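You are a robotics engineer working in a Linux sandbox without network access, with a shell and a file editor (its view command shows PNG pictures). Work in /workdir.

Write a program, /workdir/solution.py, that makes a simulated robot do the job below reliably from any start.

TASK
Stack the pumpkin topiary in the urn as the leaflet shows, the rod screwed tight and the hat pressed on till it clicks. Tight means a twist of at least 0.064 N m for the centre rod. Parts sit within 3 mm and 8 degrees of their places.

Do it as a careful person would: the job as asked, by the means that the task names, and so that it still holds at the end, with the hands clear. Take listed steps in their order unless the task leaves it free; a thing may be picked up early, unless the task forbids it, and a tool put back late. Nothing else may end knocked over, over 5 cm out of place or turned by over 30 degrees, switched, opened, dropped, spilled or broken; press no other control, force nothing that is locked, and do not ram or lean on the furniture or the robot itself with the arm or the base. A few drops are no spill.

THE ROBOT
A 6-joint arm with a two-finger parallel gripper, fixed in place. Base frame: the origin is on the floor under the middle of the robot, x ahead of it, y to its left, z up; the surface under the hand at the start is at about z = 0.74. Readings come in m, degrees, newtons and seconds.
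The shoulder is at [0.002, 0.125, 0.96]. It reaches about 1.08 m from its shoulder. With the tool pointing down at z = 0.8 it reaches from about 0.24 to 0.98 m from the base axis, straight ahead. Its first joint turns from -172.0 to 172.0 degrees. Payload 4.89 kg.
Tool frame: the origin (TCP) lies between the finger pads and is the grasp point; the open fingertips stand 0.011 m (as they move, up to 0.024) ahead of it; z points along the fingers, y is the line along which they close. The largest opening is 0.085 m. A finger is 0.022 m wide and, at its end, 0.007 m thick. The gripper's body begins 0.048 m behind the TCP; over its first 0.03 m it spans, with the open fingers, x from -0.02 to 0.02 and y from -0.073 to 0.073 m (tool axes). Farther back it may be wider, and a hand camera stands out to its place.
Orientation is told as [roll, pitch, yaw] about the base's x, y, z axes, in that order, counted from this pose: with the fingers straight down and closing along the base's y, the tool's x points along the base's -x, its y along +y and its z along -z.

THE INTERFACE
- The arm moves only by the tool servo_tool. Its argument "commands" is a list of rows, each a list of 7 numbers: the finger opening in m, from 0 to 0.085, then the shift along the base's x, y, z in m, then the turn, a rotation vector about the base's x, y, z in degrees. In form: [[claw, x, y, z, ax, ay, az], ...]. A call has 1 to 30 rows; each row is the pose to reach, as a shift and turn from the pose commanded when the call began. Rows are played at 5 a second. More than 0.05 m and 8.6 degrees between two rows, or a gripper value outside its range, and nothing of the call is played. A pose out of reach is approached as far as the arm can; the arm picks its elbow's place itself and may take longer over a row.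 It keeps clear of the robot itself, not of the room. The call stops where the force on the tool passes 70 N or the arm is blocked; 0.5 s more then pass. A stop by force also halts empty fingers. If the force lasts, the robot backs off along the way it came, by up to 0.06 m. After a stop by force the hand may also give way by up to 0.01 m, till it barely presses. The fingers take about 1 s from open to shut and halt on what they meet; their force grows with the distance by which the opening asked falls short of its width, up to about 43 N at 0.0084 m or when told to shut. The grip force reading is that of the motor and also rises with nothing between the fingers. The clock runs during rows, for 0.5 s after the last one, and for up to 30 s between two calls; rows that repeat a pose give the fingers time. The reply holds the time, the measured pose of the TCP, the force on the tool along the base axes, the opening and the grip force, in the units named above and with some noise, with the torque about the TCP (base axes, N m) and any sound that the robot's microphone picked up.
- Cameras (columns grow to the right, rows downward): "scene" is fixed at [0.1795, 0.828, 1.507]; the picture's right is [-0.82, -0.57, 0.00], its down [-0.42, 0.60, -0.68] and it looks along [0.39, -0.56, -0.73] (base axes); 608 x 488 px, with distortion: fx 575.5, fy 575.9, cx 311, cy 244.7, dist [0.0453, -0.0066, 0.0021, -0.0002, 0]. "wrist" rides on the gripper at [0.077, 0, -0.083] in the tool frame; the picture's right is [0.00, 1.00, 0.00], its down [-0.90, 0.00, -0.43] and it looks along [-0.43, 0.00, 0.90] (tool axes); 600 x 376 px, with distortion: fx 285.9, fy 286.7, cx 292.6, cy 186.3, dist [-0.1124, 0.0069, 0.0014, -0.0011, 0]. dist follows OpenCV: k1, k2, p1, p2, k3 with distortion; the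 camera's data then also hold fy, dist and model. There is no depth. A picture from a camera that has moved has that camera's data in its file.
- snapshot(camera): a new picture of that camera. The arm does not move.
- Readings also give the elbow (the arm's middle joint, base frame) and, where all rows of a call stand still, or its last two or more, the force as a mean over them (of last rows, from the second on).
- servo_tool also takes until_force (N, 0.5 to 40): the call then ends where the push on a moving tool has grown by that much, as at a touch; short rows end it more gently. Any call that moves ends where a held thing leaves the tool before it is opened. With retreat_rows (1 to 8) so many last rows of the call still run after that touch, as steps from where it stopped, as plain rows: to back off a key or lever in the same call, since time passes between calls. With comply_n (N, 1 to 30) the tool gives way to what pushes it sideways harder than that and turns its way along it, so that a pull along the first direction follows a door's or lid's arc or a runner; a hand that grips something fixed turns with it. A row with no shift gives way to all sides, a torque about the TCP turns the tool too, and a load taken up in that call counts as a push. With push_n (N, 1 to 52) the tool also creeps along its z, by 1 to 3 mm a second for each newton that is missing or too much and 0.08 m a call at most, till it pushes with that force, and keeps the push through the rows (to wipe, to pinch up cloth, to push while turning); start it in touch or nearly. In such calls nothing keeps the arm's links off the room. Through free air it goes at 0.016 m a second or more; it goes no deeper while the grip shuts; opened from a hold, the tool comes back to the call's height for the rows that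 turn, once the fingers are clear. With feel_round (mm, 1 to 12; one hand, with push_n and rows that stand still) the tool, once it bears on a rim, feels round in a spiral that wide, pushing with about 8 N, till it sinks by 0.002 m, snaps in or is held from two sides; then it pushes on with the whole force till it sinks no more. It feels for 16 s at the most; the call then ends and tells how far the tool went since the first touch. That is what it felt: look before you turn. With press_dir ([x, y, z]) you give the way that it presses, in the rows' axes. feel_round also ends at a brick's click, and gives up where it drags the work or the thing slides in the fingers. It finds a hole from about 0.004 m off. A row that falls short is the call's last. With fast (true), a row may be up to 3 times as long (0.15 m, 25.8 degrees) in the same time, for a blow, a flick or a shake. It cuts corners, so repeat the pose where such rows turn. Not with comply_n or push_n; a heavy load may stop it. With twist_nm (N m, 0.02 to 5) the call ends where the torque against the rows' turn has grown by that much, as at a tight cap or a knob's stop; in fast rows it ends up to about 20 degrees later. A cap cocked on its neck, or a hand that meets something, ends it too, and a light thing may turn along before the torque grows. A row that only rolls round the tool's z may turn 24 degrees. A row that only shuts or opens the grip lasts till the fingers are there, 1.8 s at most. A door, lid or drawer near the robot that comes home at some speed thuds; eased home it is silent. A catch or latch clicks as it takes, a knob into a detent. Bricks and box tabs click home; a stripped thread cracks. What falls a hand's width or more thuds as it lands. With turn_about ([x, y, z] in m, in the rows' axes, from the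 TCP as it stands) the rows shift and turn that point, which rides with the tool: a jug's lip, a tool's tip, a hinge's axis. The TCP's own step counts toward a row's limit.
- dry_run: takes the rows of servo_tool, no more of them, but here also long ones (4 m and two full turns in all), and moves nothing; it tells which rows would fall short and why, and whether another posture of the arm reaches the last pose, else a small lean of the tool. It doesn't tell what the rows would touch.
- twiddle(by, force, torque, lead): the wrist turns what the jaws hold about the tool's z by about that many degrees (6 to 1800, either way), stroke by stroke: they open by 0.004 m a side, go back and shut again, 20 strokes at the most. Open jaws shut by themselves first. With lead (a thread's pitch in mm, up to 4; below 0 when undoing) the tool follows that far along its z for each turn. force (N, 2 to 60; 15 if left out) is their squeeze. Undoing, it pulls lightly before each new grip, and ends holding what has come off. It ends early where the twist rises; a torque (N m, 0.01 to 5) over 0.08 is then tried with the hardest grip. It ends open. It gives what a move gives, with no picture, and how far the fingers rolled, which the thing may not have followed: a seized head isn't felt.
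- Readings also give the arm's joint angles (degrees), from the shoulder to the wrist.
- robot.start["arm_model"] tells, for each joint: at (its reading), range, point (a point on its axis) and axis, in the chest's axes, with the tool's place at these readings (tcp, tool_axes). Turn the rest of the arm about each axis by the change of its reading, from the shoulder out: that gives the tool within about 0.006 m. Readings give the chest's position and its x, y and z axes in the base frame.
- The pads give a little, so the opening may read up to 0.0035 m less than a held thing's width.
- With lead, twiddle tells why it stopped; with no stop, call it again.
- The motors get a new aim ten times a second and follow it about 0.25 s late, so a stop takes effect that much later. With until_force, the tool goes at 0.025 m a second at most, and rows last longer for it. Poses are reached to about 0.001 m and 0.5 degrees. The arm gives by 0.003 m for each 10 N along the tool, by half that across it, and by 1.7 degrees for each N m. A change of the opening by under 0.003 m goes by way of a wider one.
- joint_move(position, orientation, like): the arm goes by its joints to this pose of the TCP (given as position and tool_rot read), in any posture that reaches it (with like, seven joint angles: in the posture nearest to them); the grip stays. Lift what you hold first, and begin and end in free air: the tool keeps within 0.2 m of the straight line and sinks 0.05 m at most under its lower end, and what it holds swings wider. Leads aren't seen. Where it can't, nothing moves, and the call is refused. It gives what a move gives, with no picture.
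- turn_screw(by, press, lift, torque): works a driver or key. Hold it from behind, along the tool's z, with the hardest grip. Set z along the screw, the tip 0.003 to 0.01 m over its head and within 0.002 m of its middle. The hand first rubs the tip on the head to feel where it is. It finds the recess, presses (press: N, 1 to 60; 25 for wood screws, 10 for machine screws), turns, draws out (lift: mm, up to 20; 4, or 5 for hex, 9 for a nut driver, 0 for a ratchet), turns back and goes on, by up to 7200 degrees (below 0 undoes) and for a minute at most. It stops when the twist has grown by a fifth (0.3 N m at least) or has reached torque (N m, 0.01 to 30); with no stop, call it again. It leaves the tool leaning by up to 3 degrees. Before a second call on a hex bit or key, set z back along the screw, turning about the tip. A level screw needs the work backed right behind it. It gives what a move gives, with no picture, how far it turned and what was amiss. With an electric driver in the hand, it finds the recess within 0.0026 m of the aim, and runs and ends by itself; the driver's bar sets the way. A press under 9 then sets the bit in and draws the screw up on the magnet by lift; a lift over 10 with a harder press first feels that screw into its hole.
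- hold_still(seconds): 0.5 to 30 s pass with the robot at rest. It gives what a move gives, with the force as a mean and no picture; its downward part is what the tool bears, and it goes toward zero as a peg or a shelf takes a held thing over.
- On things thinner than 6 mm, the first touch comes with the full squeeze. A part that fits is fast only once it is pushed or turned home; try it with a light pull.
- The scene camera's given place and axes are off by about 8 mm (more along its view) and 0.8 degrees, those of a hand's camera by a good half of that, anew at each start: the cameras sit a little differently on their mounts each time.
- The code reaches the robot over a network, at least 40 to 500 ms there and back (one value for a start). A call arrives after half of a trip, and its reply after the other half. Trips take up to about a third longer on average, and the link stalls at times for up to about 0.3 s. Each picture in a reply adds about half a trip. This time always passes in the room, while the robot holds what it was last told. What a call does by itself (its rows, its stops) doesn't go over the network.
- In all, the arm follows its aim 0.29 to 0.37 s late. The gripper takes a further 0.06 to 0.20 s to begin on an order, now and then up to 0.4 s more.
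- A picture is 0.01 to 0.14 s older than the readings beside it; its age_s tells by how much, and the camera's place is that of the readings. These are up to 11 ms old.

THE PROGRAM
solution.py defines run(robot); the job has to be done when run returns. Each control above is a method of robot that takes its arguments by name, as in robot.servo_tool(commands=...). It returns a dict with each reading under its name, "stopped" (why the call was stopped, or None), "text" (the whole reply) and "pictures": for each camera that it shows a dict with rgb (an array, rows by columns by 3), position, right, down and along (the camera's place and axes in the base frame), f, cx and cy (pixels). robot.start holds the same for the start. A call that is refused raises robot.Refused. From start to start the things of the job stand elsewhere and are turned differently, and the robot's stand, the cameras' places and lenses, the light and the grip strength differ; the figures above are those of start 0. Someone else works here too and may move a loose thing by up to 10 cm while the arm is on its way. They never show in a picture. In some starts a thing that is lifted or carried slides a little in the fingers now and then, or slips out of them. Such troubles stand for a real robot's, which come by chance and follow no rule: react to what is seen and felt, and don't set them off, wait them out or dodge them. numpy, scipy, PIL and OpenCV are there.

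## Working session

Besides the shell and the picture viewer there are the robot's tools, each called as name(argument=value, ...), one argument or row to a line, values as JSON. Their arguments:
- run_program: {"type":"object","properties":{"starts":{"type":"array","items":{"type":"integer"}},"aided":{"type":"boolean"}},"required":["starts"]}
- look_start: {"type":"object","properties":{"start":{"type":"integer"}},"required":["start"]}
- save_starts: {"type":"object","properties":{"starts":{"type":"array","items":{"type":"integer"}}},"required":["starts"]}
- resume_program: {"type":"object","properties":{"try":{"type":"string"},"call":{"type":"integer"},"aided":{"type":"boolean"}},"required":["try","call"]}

Start 0 reads:
time_s: 0.0
position: [0.3781, 0.2949, 1.0982]
tool_rot: [0.0, 0.0, 0.0]
force: [0.6, 0.5, 0.1]
wrist_torque: [0.02, 0.0, -0.01]
grip_width: 0.0853
finger_force: 0.1
joint angles: [24.8, -10.5, 0.0, 106.0, 95.5, 90.0, 24.8]
elbow: [-0.0127, -0.0258, 1.378]
chest position: [0.0003, 0.0, 0.9598]
chest axes: [[1.0, 0.0, 0.0], [0.0, 1.0, 0.0], [0.0, 0.0, 1.0]]
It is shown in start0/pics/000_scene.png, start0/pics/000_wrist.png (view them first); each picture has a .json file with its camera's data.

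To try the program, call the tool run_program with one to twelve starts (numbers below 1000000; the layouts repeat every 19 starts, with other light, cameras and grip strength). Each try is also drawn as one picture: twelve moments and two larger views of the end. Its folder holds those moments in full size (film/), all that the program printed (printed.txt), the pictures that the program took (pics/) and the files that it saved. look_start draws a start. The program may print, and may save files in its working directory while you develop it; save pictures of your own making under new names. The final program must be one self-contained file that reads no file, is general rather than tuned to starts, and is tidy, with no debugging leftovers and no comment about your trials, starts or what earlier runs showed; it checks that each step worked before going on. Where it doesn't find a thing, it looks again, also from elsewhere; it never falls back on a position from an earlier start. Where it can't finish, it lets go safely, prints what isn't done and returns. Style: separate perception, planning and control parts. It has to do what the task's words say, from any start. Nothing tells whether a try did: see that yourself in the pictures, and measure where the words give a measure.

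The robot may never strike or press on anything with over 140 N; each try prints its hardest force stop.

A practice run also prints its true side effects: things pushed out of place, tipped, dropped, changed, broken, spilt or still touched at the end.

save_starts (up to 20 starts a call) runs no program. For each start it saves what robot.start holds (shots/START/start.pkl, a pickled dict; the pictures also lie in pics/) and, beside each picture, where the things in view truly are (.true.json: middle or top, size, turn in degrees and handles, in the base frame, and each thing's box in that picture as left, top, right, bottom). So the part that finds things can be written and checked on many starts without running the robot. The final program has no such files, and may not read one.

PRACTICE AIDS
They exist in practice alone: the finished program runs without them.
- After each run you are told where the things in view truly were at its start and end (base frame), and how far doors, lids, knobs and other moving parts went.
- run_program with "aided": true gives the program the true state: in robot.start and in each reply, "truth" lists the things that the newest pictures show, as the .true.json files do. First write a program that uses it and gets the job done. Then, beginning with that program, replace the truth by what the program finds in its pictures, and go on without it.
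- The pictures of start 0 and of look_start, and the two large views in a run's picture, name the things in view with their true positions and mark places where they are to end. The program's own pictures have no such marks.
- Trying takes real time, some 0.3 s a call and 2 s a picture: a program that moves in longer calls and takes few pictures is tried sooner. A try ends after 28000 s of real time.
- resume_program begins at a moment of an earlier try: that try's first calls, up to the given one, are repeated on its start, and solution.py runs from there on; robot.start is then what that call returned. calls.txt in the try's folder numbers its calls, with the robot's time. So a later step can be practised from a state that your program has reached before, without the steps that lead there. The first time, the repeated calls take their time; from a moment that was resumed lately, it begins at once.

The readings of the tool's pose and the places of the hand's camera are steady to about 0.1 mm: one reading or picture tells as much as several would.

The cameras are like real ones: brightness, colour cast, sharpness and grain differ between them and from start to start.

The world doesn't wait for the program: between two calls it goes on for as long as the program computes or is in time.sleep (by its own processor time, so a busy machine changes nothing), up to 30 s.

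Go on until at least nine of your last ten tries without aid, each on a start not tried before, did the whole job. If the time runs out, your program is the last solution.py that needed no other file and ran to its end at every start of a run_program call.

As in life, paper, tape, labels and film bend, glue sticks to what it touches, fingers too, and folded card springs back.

```bash
cd /workdir; ls -laR . | head -50; cat start0/pics/*.json; nproc; free -g; python3 --version
```

```text
.:
total 16
drwxr-xr-x  4 agent agent 4096 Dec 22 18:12 .
drwxr-xr-x 22 root  root  4096 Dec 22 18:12 ..
drwxr-xr-x  2 agent agent 4096 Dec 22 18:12 pics
drwxr-xr-x  3 agent agent 4096 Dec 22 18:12 start0

./pics:
total 8
drwxr-xr-x 2 agent agent 4096 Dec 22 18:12 .
drwxr-xr-x 4 agent agent 4096 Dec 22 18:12 ..

./start0:
total 12
drwxr-xr-x 3 agent agent 4096 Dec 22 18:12 .
drwxr-xr-x 4 agent agent 4096 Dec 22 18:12 ..
drwxr-xr-x 2 agent agent 4096 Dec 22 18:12 pics

./start0/pics:
total 704
drwxr-xr-x 2 agent agent   4096 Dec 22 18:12 .
drwxr-xr-x 3 agent agent   4096 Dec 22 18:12 ..
-rw-r--r-- 1 agent agent    273 Jan  1  1970 000_scene.json
-rw-r--r-- 1 agent agent 416356 Jan  1  1970 000_scene.png
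-rw-r--r-- 1 agent agent    272 Jan  1  1970 000_wrist.json
-rw-r--r-- 1 agent agent 284762 Jan  1  1970 000_wrist.png
{"position": [0.1795, 0.828, 1.507], "right": [-0.8217, -0.57, 0.0], "down": [-0.4174, 0.6017, -0.681], "along": [0.3881, -0.5595, -0.7323], "f": 575.5, "cx": 311.0, "cy": 244.7, "fy": 575.9, "dist": [0.0453, -0.0066, 0.0021, -0.0002, 0], "model": "radial", "age_s": 0.093}{"position": [0.3013, 0.295, 1.1823], "right": [-0.0006, 1.0, 0.0017], "down": [0.903, -0.0001, 0.4296], "along": [0.4296, 0.0018, -0.903], "f": 285.9, "cx": 292.6, "cy": 186.3, "fy": 286.7, "dist": [-0.1124, 0.0069, 0.0014, -0.0011, 0], "model": "radial", "age_s": 0.078}2
               total        used        free      shared  buff/cache   available
Mem:               3           0           3           0           0           3
Swap:              0           0           0
Python 3.13.15
```

View /workdir/start0/pics/000_scene.png

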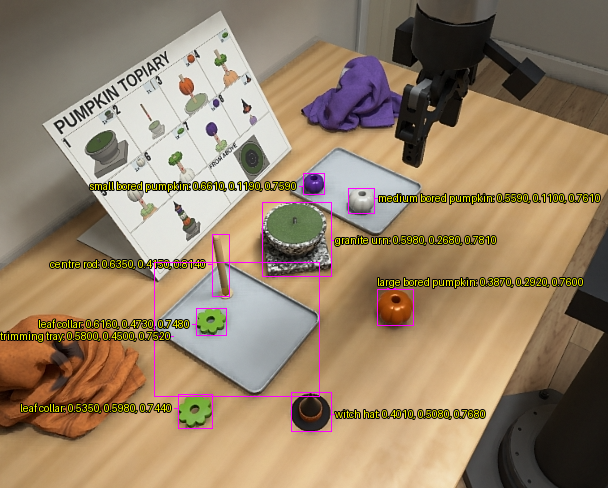

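View /workdir/start0/pics/000_wrist.png

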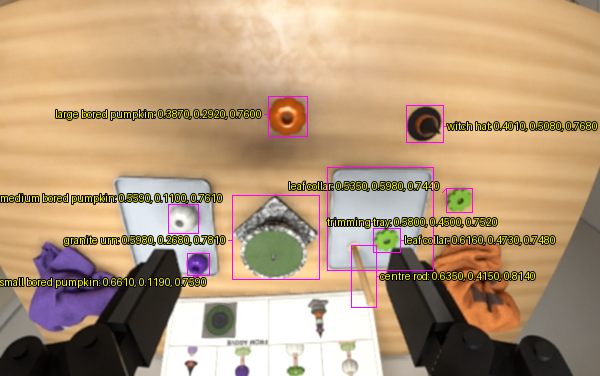

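save_starts(
  starts=[0,1,2,3,4,5,6,7,8,9,10,11,12,13,14,15,16,17,18],
)

```text
shots/0: start.pkl, pics/000_scene.true.json, pics/000_wrist.true.json
shots/1: start.pkl, pics/000_scene.true.json, pics/000_wrist.true.json
shots/2: start.pkl, pics/000_scene.true.json, pics/000_wrist.true.json
shots/3: start.pkl, pics/000_scene.true.json, pics/000_wrist.true.json
shots/4: start.pkl, pics/000_scene.true.json, pics/000_wrist.true.json
shots/5: start.pkl, pics/000_scene.true.json, pics/000_wrist.true.json
shots/6: start.pkl, pics/000_scene.true.json, pics/000_wrist.true.json
shots/7: start.pkl, pics/000_scene.true.json, pics/000_wrist.true.json
shots/8: start.pkl, pics/000_scene.true.json, pics/000_wrist.true.json
shots/9: start.pkl, pics/000_scene.true.json, pics/000_wrist.true.json
shots/10: start.pkl, pics/000_scene.true.json, pics/000_wrist.true.json
shots/11: start.pkl, pics/000_scene.true.json, pics/000_wrist.true.json
shots/12: start.pkl, pics/000_scene.true.json, pics/000_wrist.true.json
shots/13: start.pkl, pics/000_scene.true.json, pics/000_wrist.true.json
shots/14: start.pkl, pics/000_scene.true.json, pics/000_wrist.true.json
shots/15: start.pkl, pics/000_scene.true.json, pics/000_wrist.true.json
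shots/16: start.pkl, pics/000_scene.true.json, pics/000_wrist.true.json
shots/17: start.pkl, pics/000_scene.true.json, pics/000_wrist.true.json
shots/18: start.pkl, pics/000_scene.true.json, pics/000_wrist.true.json
```

```bash
cd /workdir; ls -R shots | head -30; cat shots/0/pics/*.true.json; python3 -c "
import pickle
d=pickle.load(open('shots/0/start.pkl','rb'))
for k,v in d.items():
    if k!='pictures': print(k,repr(v))
for k,v in d['pictures'].items(): print(k,{a:(b if a!='rgb' else b.shape) for a,b in v.items()})
"; pip list 2>/dev/null
```

```text
shots:
0
1
10
11
12
13
14
15
16
17
18
2
3
4
5
6
7
8
9

shots/0:
pics
start.pkl

shots/0/pics:
000_scene.json
000_scene.png
000_scene.true.json
000_wrist.json
{"time_s": 0.0, "things": [{"name": "granite urn", "centre": [0.598, 0.268, 0.781], "size": [0.11, 0.11, 0.082], "yaw": 44.0, "tilt": 0, "foot_top_z": [0.74, 0.822], "box": [262, 202, 331, 276]}, {"name": "large bored pumpkin", "centre": [0.387, 0.292, 0.76], "size": [0.057, 0.057, 0.04], "yaw": 104.0, "tilt": 0, "foot_top_z": [0.74, 0.78], "box": [377, 289, 413, 325]}, {"name": "leaf collar", "centre": [0.535, 0.598, 0.744], "size": [0.047, 0.047, 0.009], "yaw": -42.0, "tilt": 0, "foot_top_z": [0.74, 0.749], "box": [178, 394, 212, 428]}, {"name": "medium bored pumpkin", "centre": [0.559, 0.11, 0.761], "size": [0.049, 0.049, 0.035], "yaw": -59.0, "tilt": 0, "foot_top_z": [0.744, 0.779], "box": [348, 188, 374, 213]}, {"name": "leaf collar", "centre": [0.616, 0.473, 0.748], "size": [0.047, 0.047, 0.009], "yaw": 74.0, "tilt": 0, "foot_top_z": [0.744, 0.753], "box": [196, 308, 226, 335]}, {"name": "small bored pumpkin", "centre": [0.661, 0.119, 0.759], "size": [0.041, 0.041, 0.03], "yaw": 178.0, "tilt": 0, "foot_top_z": [0.744, 0.774], "box": [303, 173, 324, 194]}, {"name":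 "centre rod", "centre": [0.635, 0.415, 0.814], "size": [0.012, 0.012, 0.136], "yaw": -90.0, "tilt": 0, "foot_top_z": [0.746, 0.882], "box": [212, 234, 229, 296]}, {"name": "witch hat", "centre": [0.401, 0.508, 0.768], "size": [0.056, 0.056, 0.056], "yaw": 54.0, "tilt": 0, "foot_top_z": [0.74, 0.796], "box": [291, 392, 331, 431]}, {"name": "trimming tray", "centre": [0.58, 0.45, 0.752], "size": [0.17, 0.21, 0.024], "yaw": -90.0, "tilt": 0, "foot_top_z": [0.74, 0.764], "box": [154, 262, 319, 396]}]}{"time_s": 0.0, "things": [{"name": "granite urn", "centre": [0.598, 0.268, 0.781], "size": [0.11, 0.11, 0.082], "yaw": 44.0, "tilt": 0, "foot_top_z": [0.74, 0.822], "box": [232, 195, 319, 279]}, {"name": "large bored pumpkin", "centre": [0.387, 0.292, 0.76], "size": [0.057, 0.057, 0.04], "yaw": 104.0, "tilt": 0, "foot_top_z": [0.74, 0.78], "box": [268, 96, 307, 136]}, {"name": "leaf collar", "centre": [0.535, 0.598, 0.744], "size": [0.047, 0.047, 0.009], "yaw": -42.0, "tilt": 0, "foot_top_z": [0.74, 0.749], "box": [446, 188, 472, 212]}, {"name": "medium bored pumpkin", "centre": [0.559, 0.11, 0.761], "size": [0.049, 0.049, 0.035], "yaw": -59.0, "tilt": 0, "foot_top_z": [0.744, 0.779], "box": [168, 204, 198, 233]}, {"name": "leaf collar", "centre": [0.616, 0.473, 0.748], "size": [0.047, 0.047, 0.009], "yaw": 74.0, "tilt": 0, "foot_top_z": [0.744, 0.753], "box": [373, 228, 400, 252]}, {"name": "small bored pumpkin", "centre": [0.661, 0.119, 0.759], "size": [0.041, 0.041, 0.03], "yaw": 178.0, "tilt": 0, "foot_top_z": [0.744, 0.774], "box": [187, 253, 209, 275]}, {"name": "centre rod", "centre": [0.635, 0.415, 0.814], "size": [0.012, 0.012, 0.136], "yaw": -90.0, "tilt": 0, "foot_top_z": [0.746, 0.882], "box": [351, 245, 376, 307]}, {"name": "witch hat", "centre": [0.401, 0.508, 0.768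], "size": [0.056, 0.056, 0.056], "yaw": 54.0, "tilt": 0, "foot_top_z": [0.74, 0.796], "box": [406, 105, 443, 142]}, {"name": "trimming tray", "centre": [0.58, 0.45, 0.752], "size": [0.17, 0.21, 0.024], "yaw": -90.0, "tilt": 0, "foot_top_z": [0.74, 0.764], "box": [327, 167, 433, 270]}]}stopped None
text 'time_s: 0.0\nposition: [0.3781, 0.2949, 1.0982]\ntool_rot: [0.0, 0.0, 0.0]\nforce: [0.6, 0.5, 0.1]\nwrist_torque: [0.02, 0.0, -0.01]\ngrip_width: 0.0853\nfinger_force: 0.1\njoint angles: [24.8, -10.5, 0.0, 106.0, 95.5, 90.0, 24.8]\nelbow: [-0.0127, -0.0258, 1.378]\nchest position: [0.0003, 0.0, 0.9598]\nchest axes: [[1.0, 0.0, 0.0], [0.0, 1.0, 0.0], [0.0, 0.0, 1.0]]'
time_s 0.0
position [0.3781, 0.2949, 1.0982]
tool_rot [0.0, 0.0, 0.0]
force [0.6, 0.5, 0.1]
wrist_torque [0.02, 0.0, -0.01]
grip_width 0.0853
finger_force 0.1
joint angles [24.8, -10.5, 0.0, 106.0, 95.5, 90.0, 24.8]
elbow [-0.0127, -0.0258, 1.378]
chest position [0.0003, 0.0, 0.9598]
chest axes [[1.0, 0.0, 0.0], [0.0, 1.0, 0.0], [0.0, 0.0, 1.0]]
arm_model {'at': [24.83, -10.52, 0.0, 106.03, 95.51, 90.0, 24.83], 'range': [[-170.0, 170.0], [-95.0, 112.0], [0.0, 0.0], [2.0, 164.0], [-66.0, 273.0], [-170.0, 170.0], [-175.0, 175.0]], 'point': [[0.06, 0.0, 0.0], [0.002, 0.1252, 0.0], [0.002, 0.1252, 0.0], [-0.0133, -0.0262, 0.4179], [0.3408, 0.1377, 0.3802], [0.2874, 0.2529, 0.3802], [0.3782, 0.2949, 0.2802]], 'axis': [[0.0, 0.0, 1.0], [-0.42, 0.9075, 0.0], [0.0, 0.0, 0.0], [-0.42, 0.9075, 0.0], [0.42, -0.9075, 0.0], [-0.9075, -0.42, 0.0001], [-0.0001, 0.0, -1.0]], 'slides': [False, False, False, False, False, False, False], 'tcp': [0.3782, 0.2949, 0.1381], 'tool_axes': [[-1.0, 0.0, 0.0001], [0.0, 1.0, 0.0], [-0.0001, 0.0, -1.0]]}
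scene {'position': array([0.1795, 0.828 , 1.507 ]), 'right': array([-0.8217, -0.57  ,  0.    ]), 'down': array([-0.4174,  0.6017, -0.681 ]), 'along': array([ 0.3881, -0.5595, -0.7323]), 'f': 575.5, 'cx': 311.0, 'cy': 244.7, 'fy': 575.9, 'dist': array([ 0.0453, -0.0066,  0.0021, -0.0002,  0.    ]), 'model': 'radial', 'age_s': 0.093, 'rgb': (488, 608, 3)}
wrist {'position': array([0.3013, 0.295 , 1.1823]), 'right': array([-6.0e-04,  1.0e+00,  1.7e-03]), 'down': array([ 9.030e-01, -1.000e-04,  4.296e-01]), 'along': array([ 0.4296,  0.0018, -0.903 ]), 'f': 285.9, 'cx': 292.6, 'cy': 186.3, 'fy': 286.7, 'dist': array([-0.1124,  0.0069,  0.0014, -0.0011,  0.    ]), 'model': 'radial', 'age_s': 0.078, 'rgb': (376, 600, 3)}
```

```bash
cd /workdir; python3 -c "
import cv2,scipy,numpy;print(cv2.__version__,scipy.__version__,numpy.__version__)
try:
    import matplotlib; print('mpl')
except Exception as e: print(e)
"; mkdir -p tmp; python3 -c "
import pickle,cv2,numpy as np
ims=[];ws=[]
for s in range(19):
    d=pickle.load(open(f'shots/{s}/start.pkl','rb'))
    print(s,d['position'],d['tool_rot'],d['joint angles'],d['pictures']['scene']['position'],d['pictures']['scene']['along'],d['pictures']['scene']['rgb'].shape,d['pictures']['wrist']['rgb'].shape,d['pictures']['wrist']['f'],d['chest position'])
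    a=d['pictures']['scene']['rgb'][:,:,::-1].copy(); cv2.putText(a,str(s),(5,25),0,0.8,(0,0,255),2); ims.append(cv2.resize(a,(608,488)))
    a=d['pictures']['wrist']['rgb'][:,:,::-1].copy(); cv2.putText(a,str(s),(5,25),0,0.8,(0,0,255),2); ws.append(cv2.resize(a,(600,376)))
ims.append(ims[0]*0);ws.append(ws[0]*0)
ims+= [ims[0]*0]*4;ws+=[ws[0]*0]*4
for k in range(3):
    cv2.imwrite(f'tmp/sc{k}.png',np.vstack([np.hstack(ims[k*6+r*3:k*6+r*3+3]) for r in range(2)]))
for k in range(2):
    cv2.imwrite(f'tmp/wr{k}.png',np.vstack([np.hstack(ws[k*9+r*3:k*9+r*3+3]) for r in range(3)]))
d=pickle.load(open(f'shots/0/start.pkl','rb'))
cv2.imwrite('tmp/l.png',cv2.resize(d['pictures']['scene']['rgb'][0:290,30:340,::-1],None,fx=4,fy=4,interpolation=cv2.INTER_CUBIC))
"
```

```text
4.12.0 1.16.1 2.3.5
No module named 'matplotlib'
0 [0.3781, 0.2949, 1.0982] [0.0, 0.0, 0.0] [24.8, -10.5, 0.0, 106.0, 95.5, 90.0, 24.8] [0.1795 0.828  1.507 ] [ 0.3881 -0.5595 -0.7323] (488, 608, 3) (376, 600, 3) 285.9 [0.0003, 0.0, 0.9598]
1 [0.1176, -0.472, 1.0707] [0.0, 0.0, 0.0] [-99.4, -3.9, 0.0, 104.4, 100.5, 90.0, -99.4] [ 0.1326 -0.4796  1.715 ] [ 0.1413 -0.1657 -0.976 ] (488, 608, 3) (376, 600, 3) 285.9 [-0.0001, -0.0, 0.9601]
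2 [0.3775, -0.4246, 1.0495] [0.0, 0.0, 0.1] [-67.9, 4.3, 0.0, 99.3, 103.7, 90.0, -67.9] [-0.0774 -0.408   1.7278] [ 0.2772 -0.1956 -0.9407] (488, 608, 3) (376, 600, 3) 285.9 [0.0, -0.0, 0.9601]
3 [0.5339, -0.323, 1.0389] [0.0, 0.0, 0.0] [-47.8, 10.6, 0.0, 93.7, 104.3, 90.0, -47.8] [ 0.0628 -0.3718  1.6924] [ 0.2754 -0.2635 -0.9245] (488, 608, 3) (376, 600, 3) 285.9 [0.0, 0.0001, 0.9601]
4 [0.5033, 0.3263, 1.0406] [0.0, 0.1, 0.0] [22.2, 7.4, 0.0, 97.2, 104.6, 89.9, 22.2] [ 0.7874 -0.2817  1.7564] [-0.0838  0.4082 -0.909 ] (488, 608, 3) (376, 600, 3) 285.9 [-0.0001, -0.0001, 0.9601]
5 [0.4434, -0.0983, 1.0174] [0.0, 0.0, 0.0] [-34.2, -14.0, 0.0, 120.8, 106.8, 90.0, -34.2] [ 0.3573 -0.3833  1.8231] [ 0.0147 -0.1704 -0.9853] (488, 608, 3) (376, 600, 3) 285.9 [-0.0, -0.0002, 0.9601]
6 [0.1801, 0.4122, 1.0943] [0.0, 0.0, 0.0] [55.6, -11.1, 0.0, 107.1, 95.9, 90.0, 55.6] [0.1913 0.3578 1.7558] [ 0.3871 -0.052  -0.9206] (488, 608, 3) (376, 600, 3) 285.9 [0.0001, 0.0001, 0.96]
7 [0.5612, 0.2784, 1.0438] [0.0, 0.0, 0.0] [15.5, 10.4, 0.0, 93.3, 103.7, 90.0, 15.5] [0.3368 0.5018 1.7522] [ 0.2034  0.0392 -0.9783] (488, 608, 3) (376, 600, 3) 285.9 [-0.0002, 0.0001, 0.9601]
8 [0.5557, 0.0716, 1.111] [0.0, 0.0, 0.1] [-7.3, -1.1, 0.0, 95.8, 94.7, 90.0, -7.3] [0.3728 0.3615 1.7736] [ 0.1208  0.0016 -0.9927] (488, 608, 3) (376, 600, 3) 285.9 [-0.0001, 0.0001, 0.96]
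9 [0.4938, -0.1626, 1.0697] [0.0, 0.0, 0.0] [-37.3, -5.7, 0.0, 106.2, 100.5, 90.0, -37.3] [ 0.4239 -0.2898  1.7404] [-0.0375 -0.2657 -0.9633] (488, 608, 3) (376, 600, 3) 285.9 [0.0, 0.0, 0.9599]
10 [0.4352, 0.3889, 1.0514] [0.0, 0.0, 0.0] [31.6, 5.6, 0.0, 97.6, 103.2, 90.0, 31.6] [ 0.1436 -0.6005  1.506 ] [ 0.3555  0.7708 -0.5287] (488, 608, 3) (376, 600, 3) 285.9 [-0.0, -0.0001, 0.9599]
11 [0.4156, -0.2738, 1.0821] [0.0, 0.0, 0.0] [-55.0, -8.0, 0.0, 106.4, 98.3, 90.0, -55.0] [ 0.2048 -0.4693  1.7745] [ 0.1742 -0.1672 -0.9704] (488, 608, 3) (376, 600, 3) 285.9 [-0.0001, 0.0001, 0.9601]
12 [0.0164, -0.5604, 1.1113] [-0.1, 0.0, 0.0] [-108.3, 7.4, 0.0, 86.7, 94.2, 90.0, -108.2] [ 0.3343 -0.3519  1.696 ] [-0.0471 -0.2583 -0.9649] (488, 608, 3) (376, 600, 3) 285.9 [0.0, -0.0001, 0.9598]
13 [0.5552, -0.0992, 1.1102] [0.0, 0.0, 0.0] [-26.7, -0.5, 0.0, 95.3, 94.8, 90.0, -26.7] [ 0.3514 -0.2686  2.1727] [ 0.0243 -0.2215 -0.9749] (488, 608, 3) (376, 600, 3) 285.9 [-0.0002, 0.0001, 0.9599]
14 [0.1187, -0.4939, 1.0968] [0.0, 0.0, 0.0] [-98.8, -1.4, 0.0, 98.1, 96.7, 90.0, -98.8] [ 0.3784 -0.43    1.7722] [ 0.0278 -0.13   -0.9911] (488, 608, 3) (376, 600, 3) 285.9 [-0.0, 0.0001, 0.96]
15 [0.3421, 0.3216, 1.0101] [0.0, 0.0, 0.0] [30.5, -8.7, 0.0, 117.8, 109.1, 90.0, 30.5] [0.2211 0.4834 1.7445] [ 0.2929 -0.0154 -0.956 ] (488, 608, 3) (376, 600, 3) 285.9 [0.0, 0.0001, 0.9598]
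16 [0.1655, -0.5591, 1.0977] [0.0, 0.0, 0.0] [-92.9, 8.5, 0.0, 87.4, 96.0, 90.0, -92.9] [ 0.2796 -0.2906  1.6784] [ 0.0945 -0.3919 -0.9152] (488, 608, 3) (376, 600, 3) 285.9 [0.0001, -0.0002, 0.9601]
17 [0.0532, 0.5578, 1.0901] [0.0, 0.0, 0.0] [76.8, 7.1, 0.0, 90.2, 97.3, 90.0, 76.8] [0.6307 0.3088 2.0181] [-0.254   0.278  -0.9264] (488, 608, 3) (376, 600, 3) 285.9 [-0.0001, -0.0, 0.96]
18 [0.6146, -0.1906, 1.0187] [0.0, 0.0, 0.0] [-32.2, 13.0, 0.0, 93.8, 106.8, 90.0, -32.2] [ 0.2436 -0.1792  1.7126] [ 0.1316 -0.4266 -0.8948] (488, 608, 3) (376, 600, 3) 285.9 [-0.0, -0.0002, 0.96]
```

View /workdir/tmp/l.png

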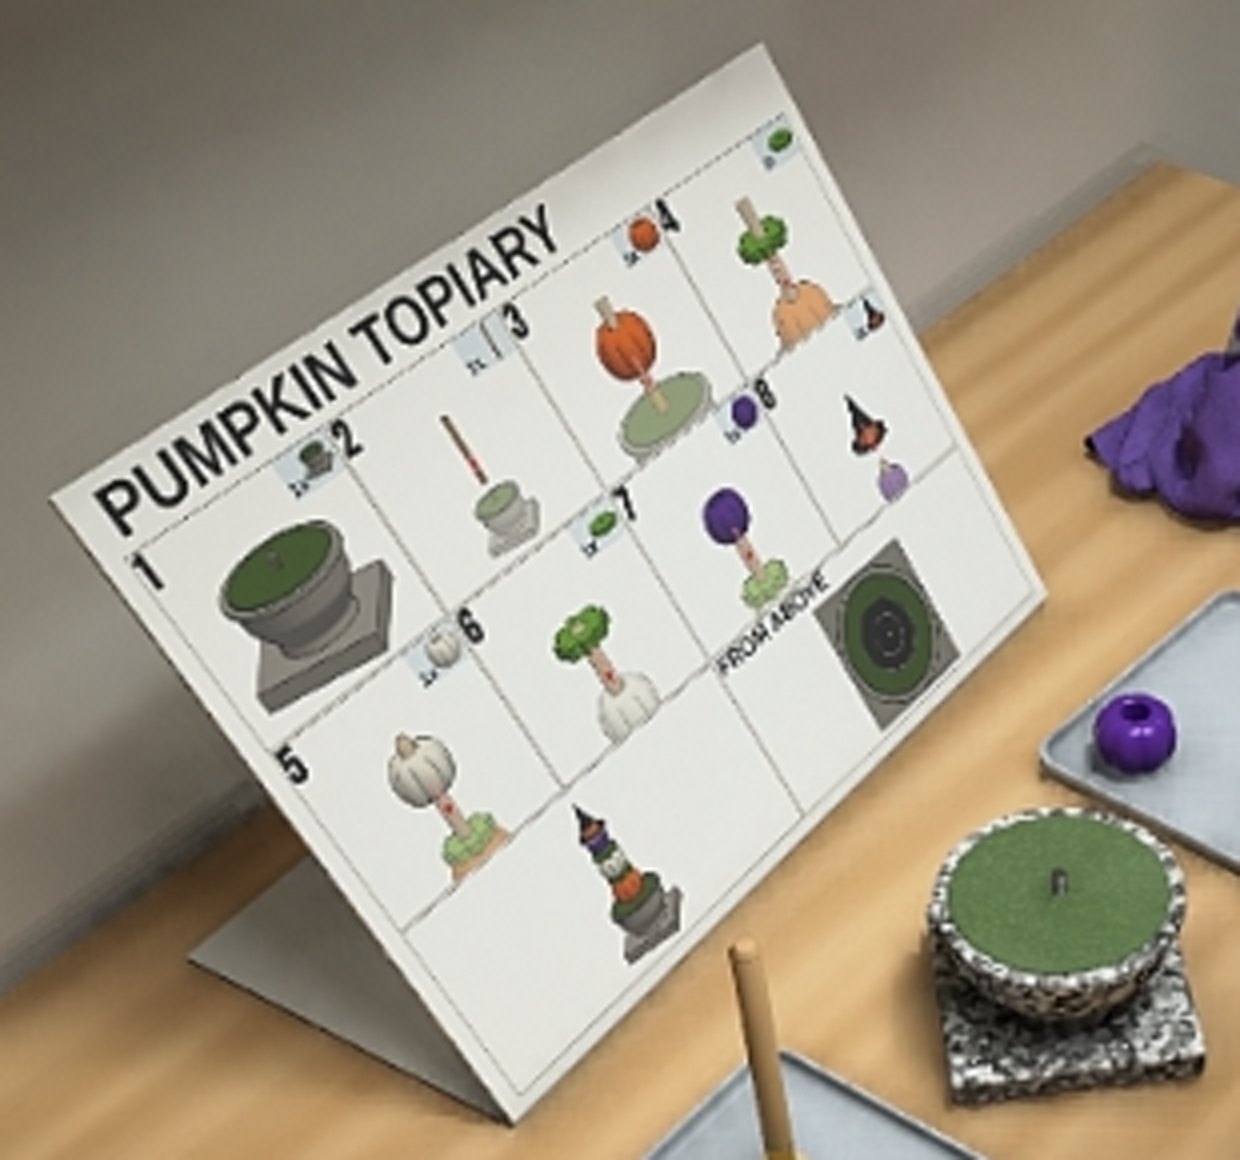

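View /workdir/tmp/sc0.png

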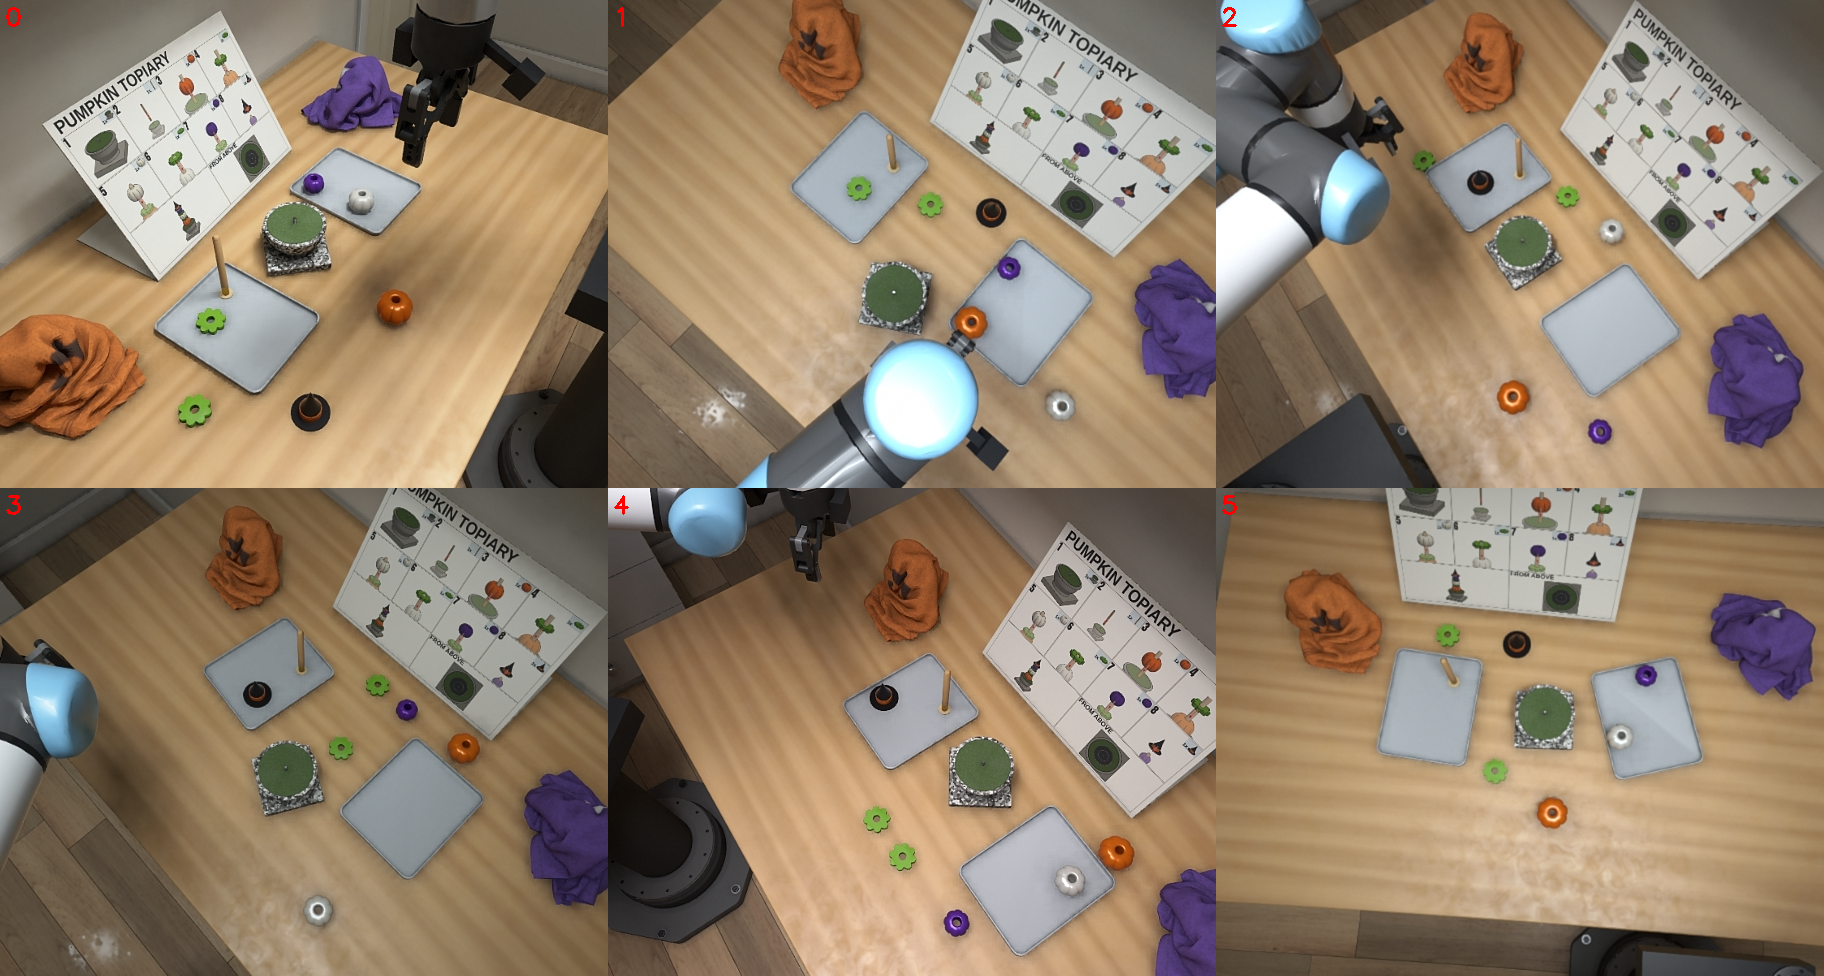

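View /workdir/tmp/sc1.png

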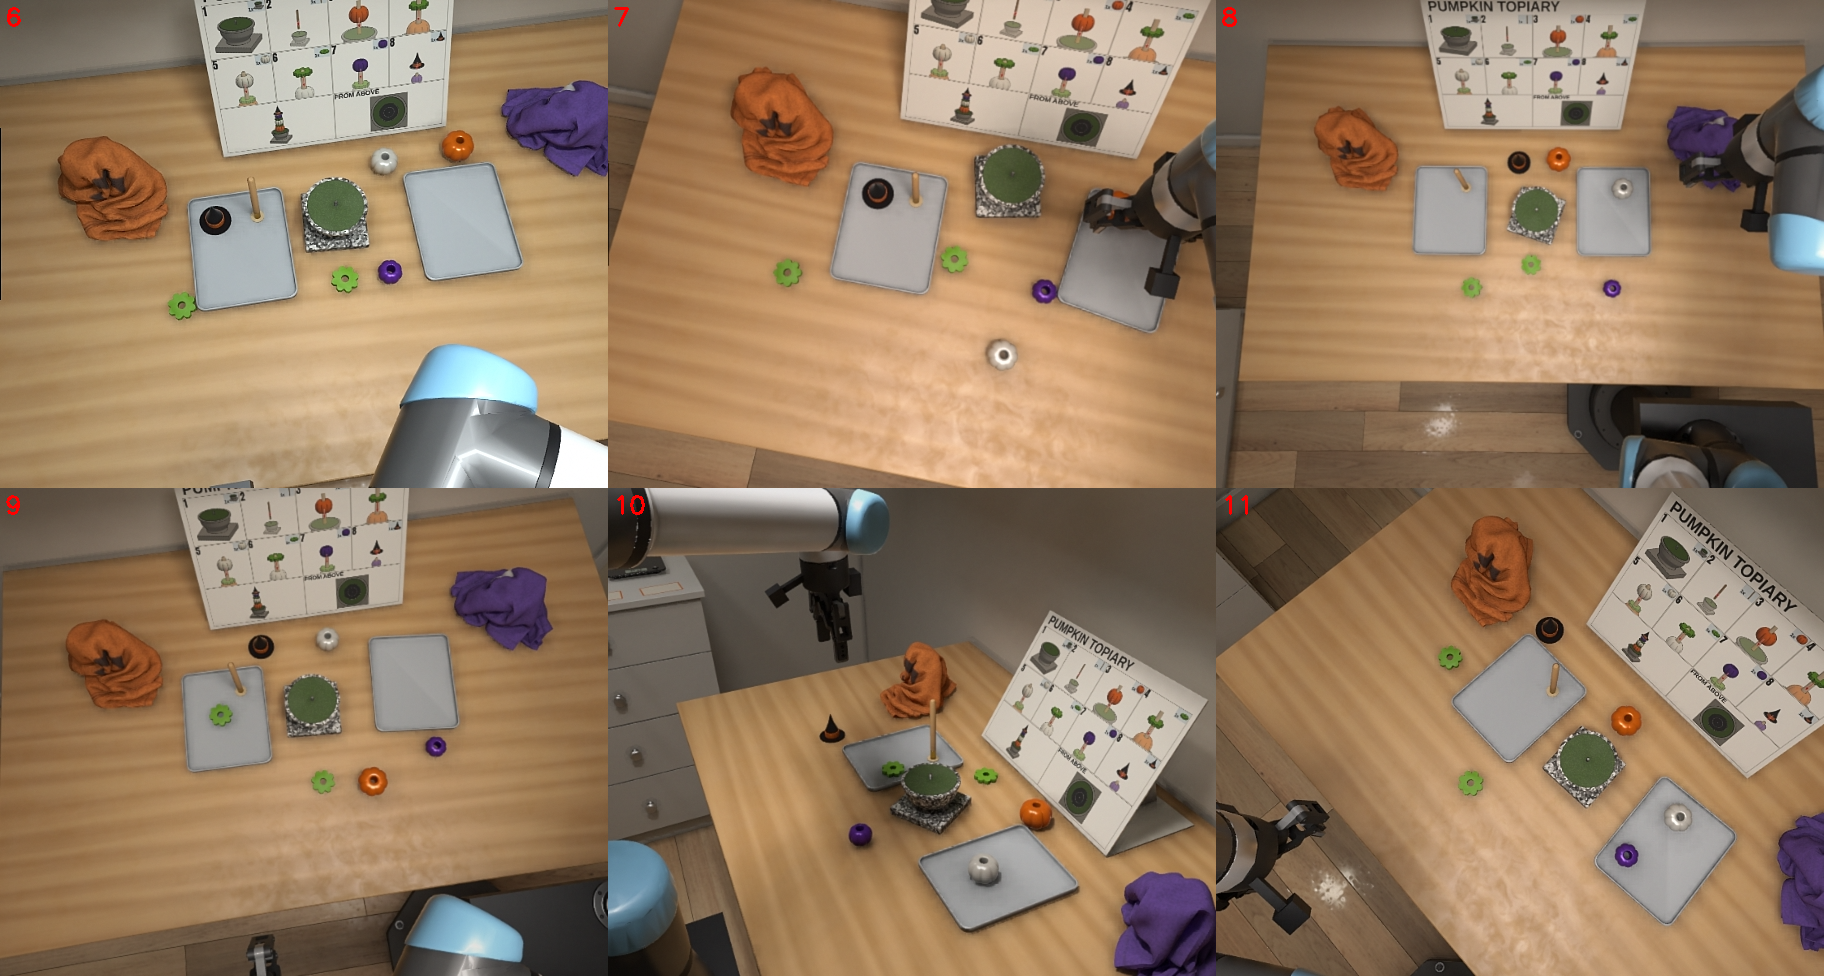

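View /workdir/tmp/sc2.png

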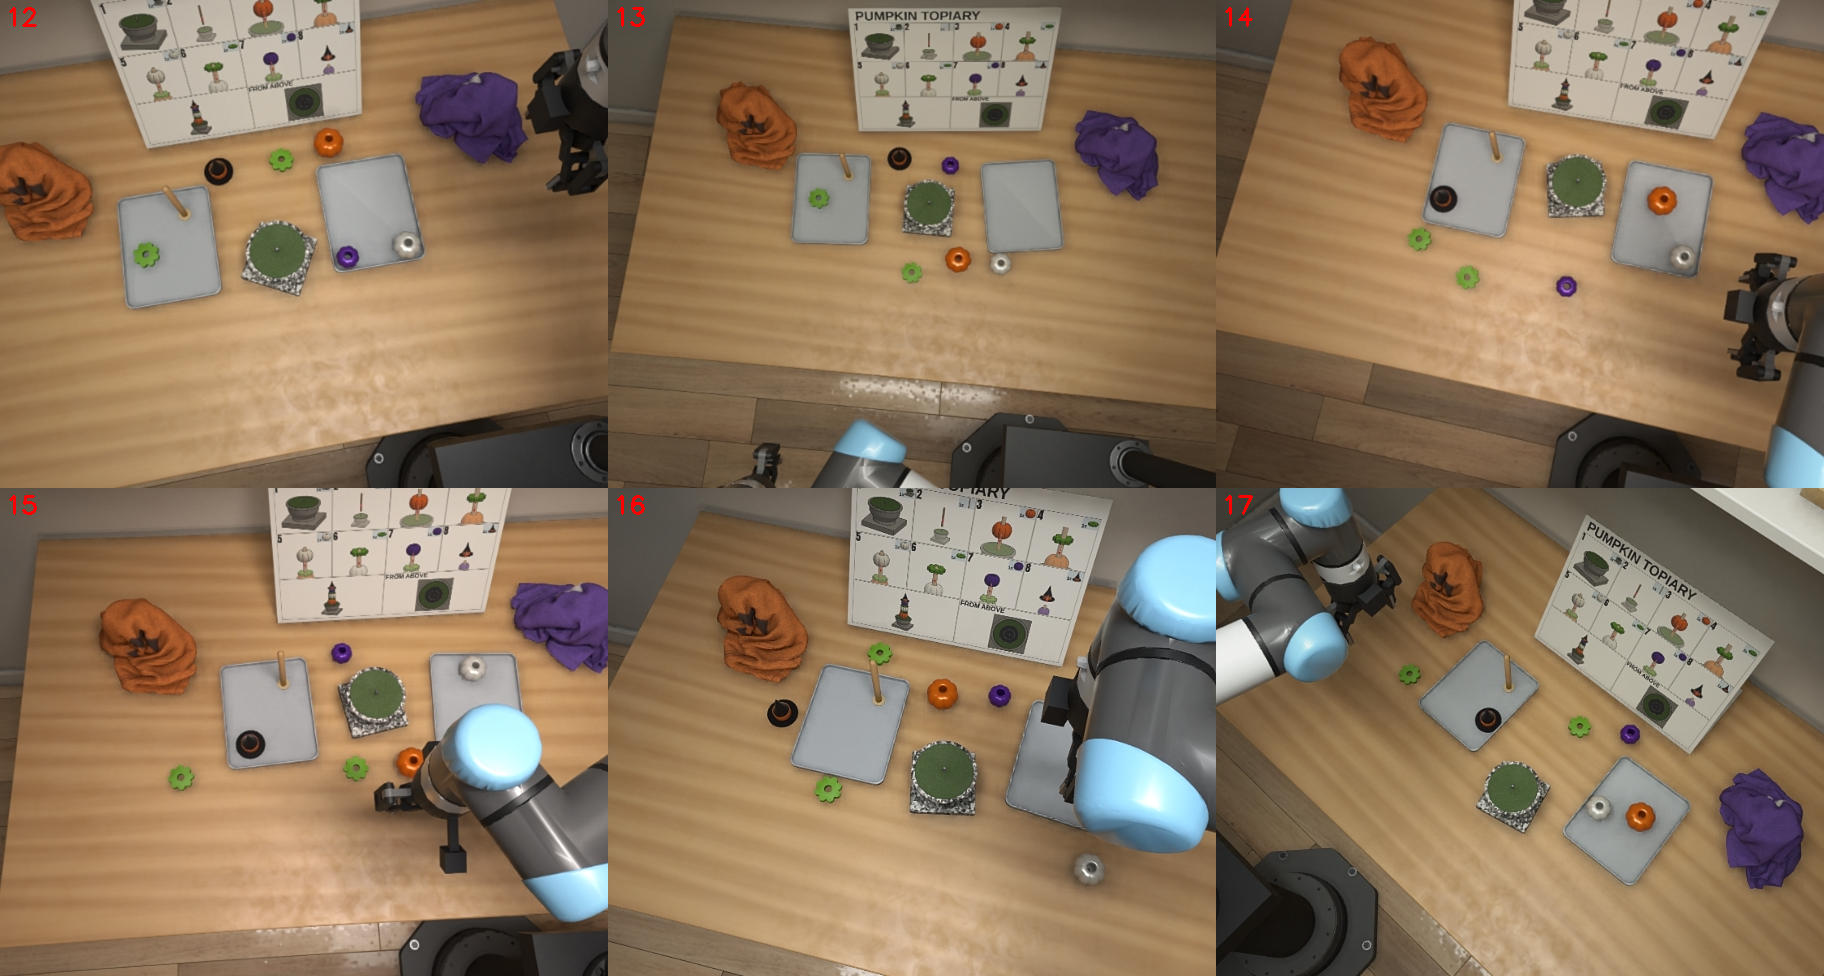

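View /workdir/tmp/wr0.png

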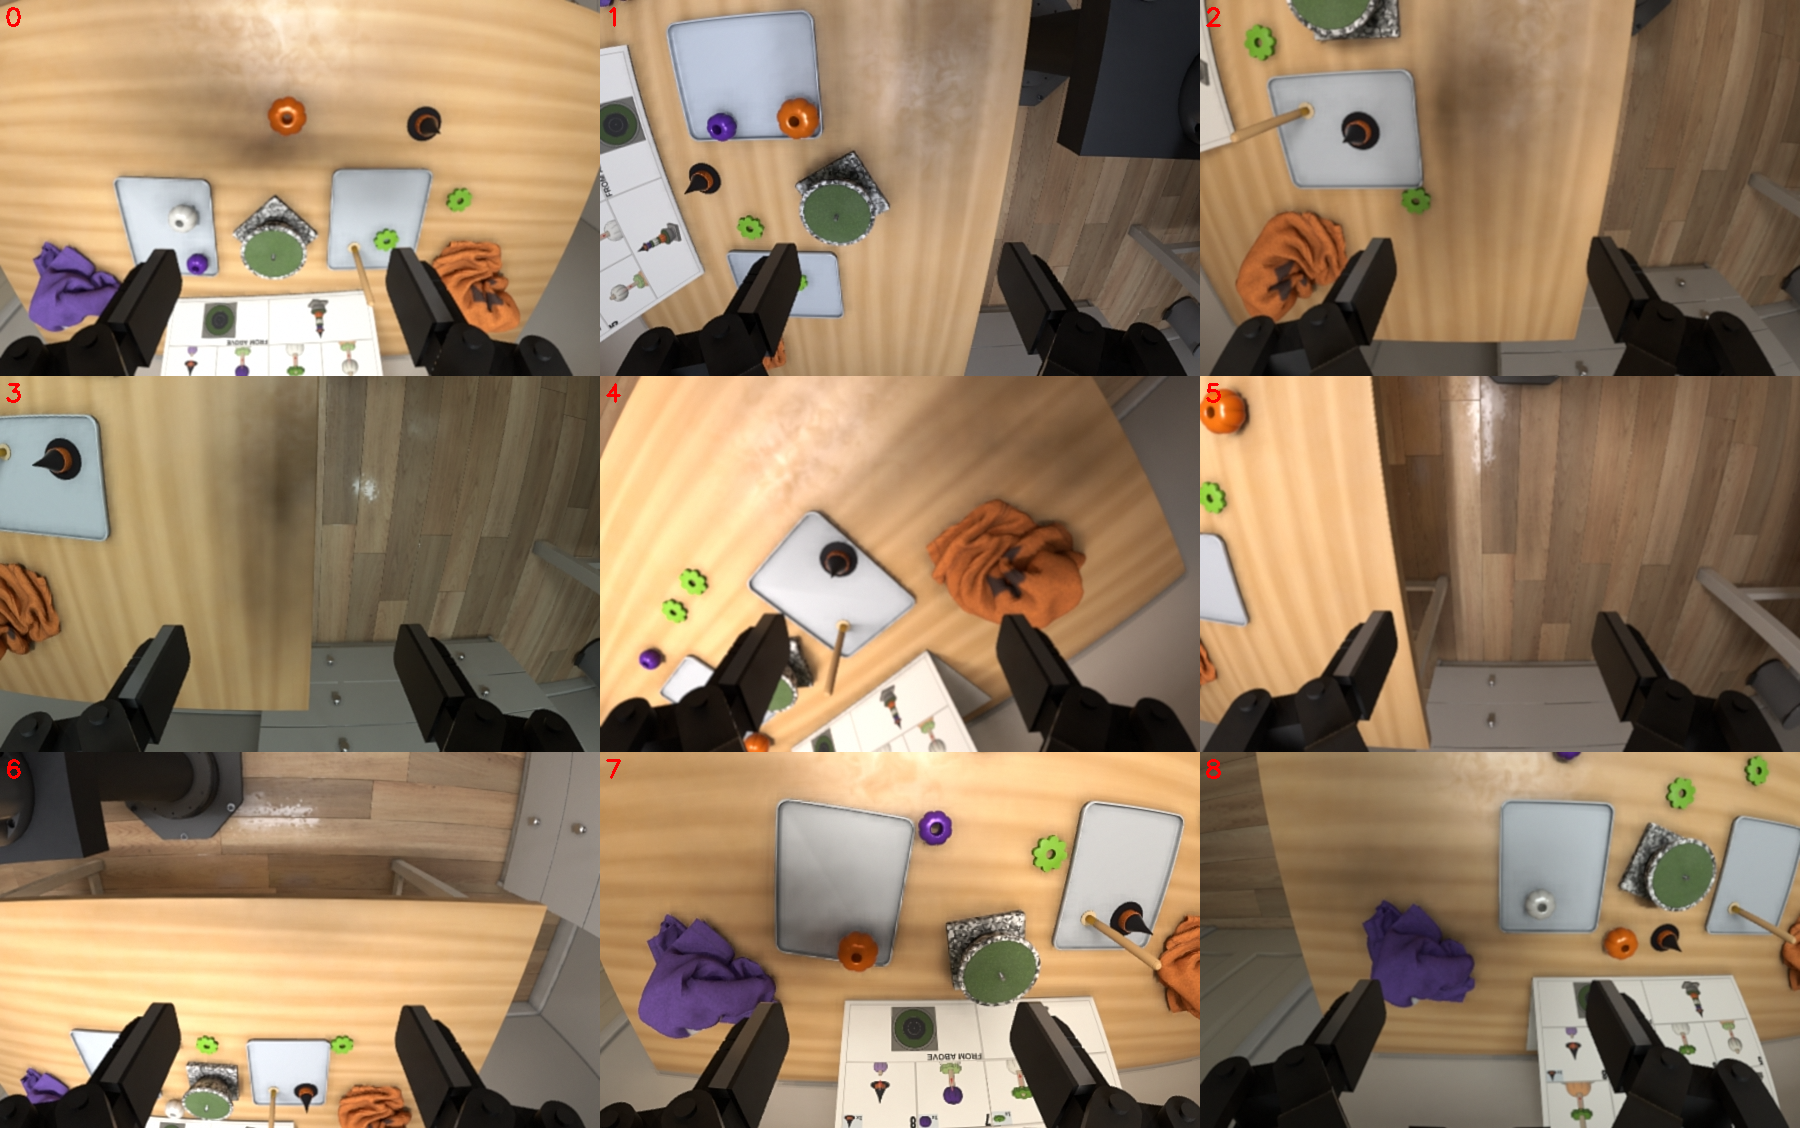

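```bash
cd /workdir; python3 -c "
import json,numpy as np
for s in range(19):
    th={}
    for c in ('scene','wrist'):
        for t in json.load(open(f'shots/{s}/pics/000_{c}.true.json'))['things']:
            th[(t['name'],tuple(t['centre']))]=t
    print(s,' | '.join(f\"{k[0].split()[0]} {k[1][0]:.3f} {k[1][1]:.3f} {t['foot_top_z'][0]:.3f}\" for k,t in th.items()))
    if s in(1,7,13): print([(t['name'],t['size'],t['tilt']) for t in th.values()])
"
```

```text
0 granite 0.598 0.268 0.740 | large 0.387 0.292 0.740 | leaf 0.535 0.598 0.740 | medium 0.559 0.110 0.744 | leaf 0.616 0.473 0.744 | small 0.661 0.119 0.744 | centre 0.635 0.415 0.746 | witch 0.401 0.508 0.740 | trimming 0.580 0.450 0.740
1 granite 0.249 -0.553 0.740 | large 0.122 -0.604 0.744 | leaf 0.315 -0.724 0.740 | medium -0.076 -0.597 0.740 | leaf 0.434 -0.661 0.744 | small 0.132 -0.722 0.744 | centre 0.415 -0.735 0.746 | witch 0.222 -0.786 0.740 | pumpkin 0.070 -0.680 0.740
[('granite urn', [0.11, 0.11, 0.082], 0), ('large bored pumpkin', [0.057, 0.057, 0.04], 0), ('leaf collar', [0.047, 0.047, 0.009], 0), ('medium bored pumpkin', [0.049, 0.049, 0.035], 0), ('leaf collar', [0.047, 0.047, 0.009], 0), ('small bored pumpkin', [0.041, 0.041, 0.03], 0), ('centre rod', [0.012, 0.012, 0.136], 0), ('witch hat', [0.056, 0.056, 0.056], 0), ('pumpkin tray', [0.17, 0.21, 0.012], 0)]
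2 granite 0.221 -0.591 0.740 | large 0.010 -0.422 0.740 | leaf 0.508 -0.541 0.740 | medium 0.154 -0.755 0.740 | leaf 0.268 -0.736 0.740 | small -0.121 -0.510 0.740 | centre 0.365 -0.685 0.746 | witch 0.397 -0.609 0.744 | trimming 0.400 -0.630 0.740
3 granite 0.308 -0.552 0.740 | large 0.125 -0.824 0.740 | leaf 0.328 -0.812 0.740 | medium 0.108 -0.435 0.740 | leaf 0.285 -0.667 0.740 | small 0.250 -0.809 0.740 | centre 0.456 -0.729 0.746 | witch 0.477 -0.630 0.744Traceback (most recent call last):
  File "<string>", line 8, in <module>
    print(s,' | '.join(f"{k[0].split()[0]} {k[1][0]:.3f} {k[1][1]:.3f} {t['foot_top_z'][0]:.3f}" for k,t in th.items()))
            ~~~~~~~~~~^^^^^^^^^^^^^^^^^^^^^^^^^^^^^^^^^^^^^^^^^^^^^^^^^^^^^^^^^^^^^^^^^^^^^^^^^^^^^^^^^^^^^^^^^^^^^^^^^
  File "<string>", line 8, in <genexpr>
    print(s,' | '.join(f"{k[0].split()[0]} {k[1][0]:.3f} {k[1][1]:.3f} {t['foot_top_z'][0]:.3f}" for k,t in th.items()))
                                                                        ~^^^^^^^^^^^^^^
KeyError: 'foot_top_z'
```

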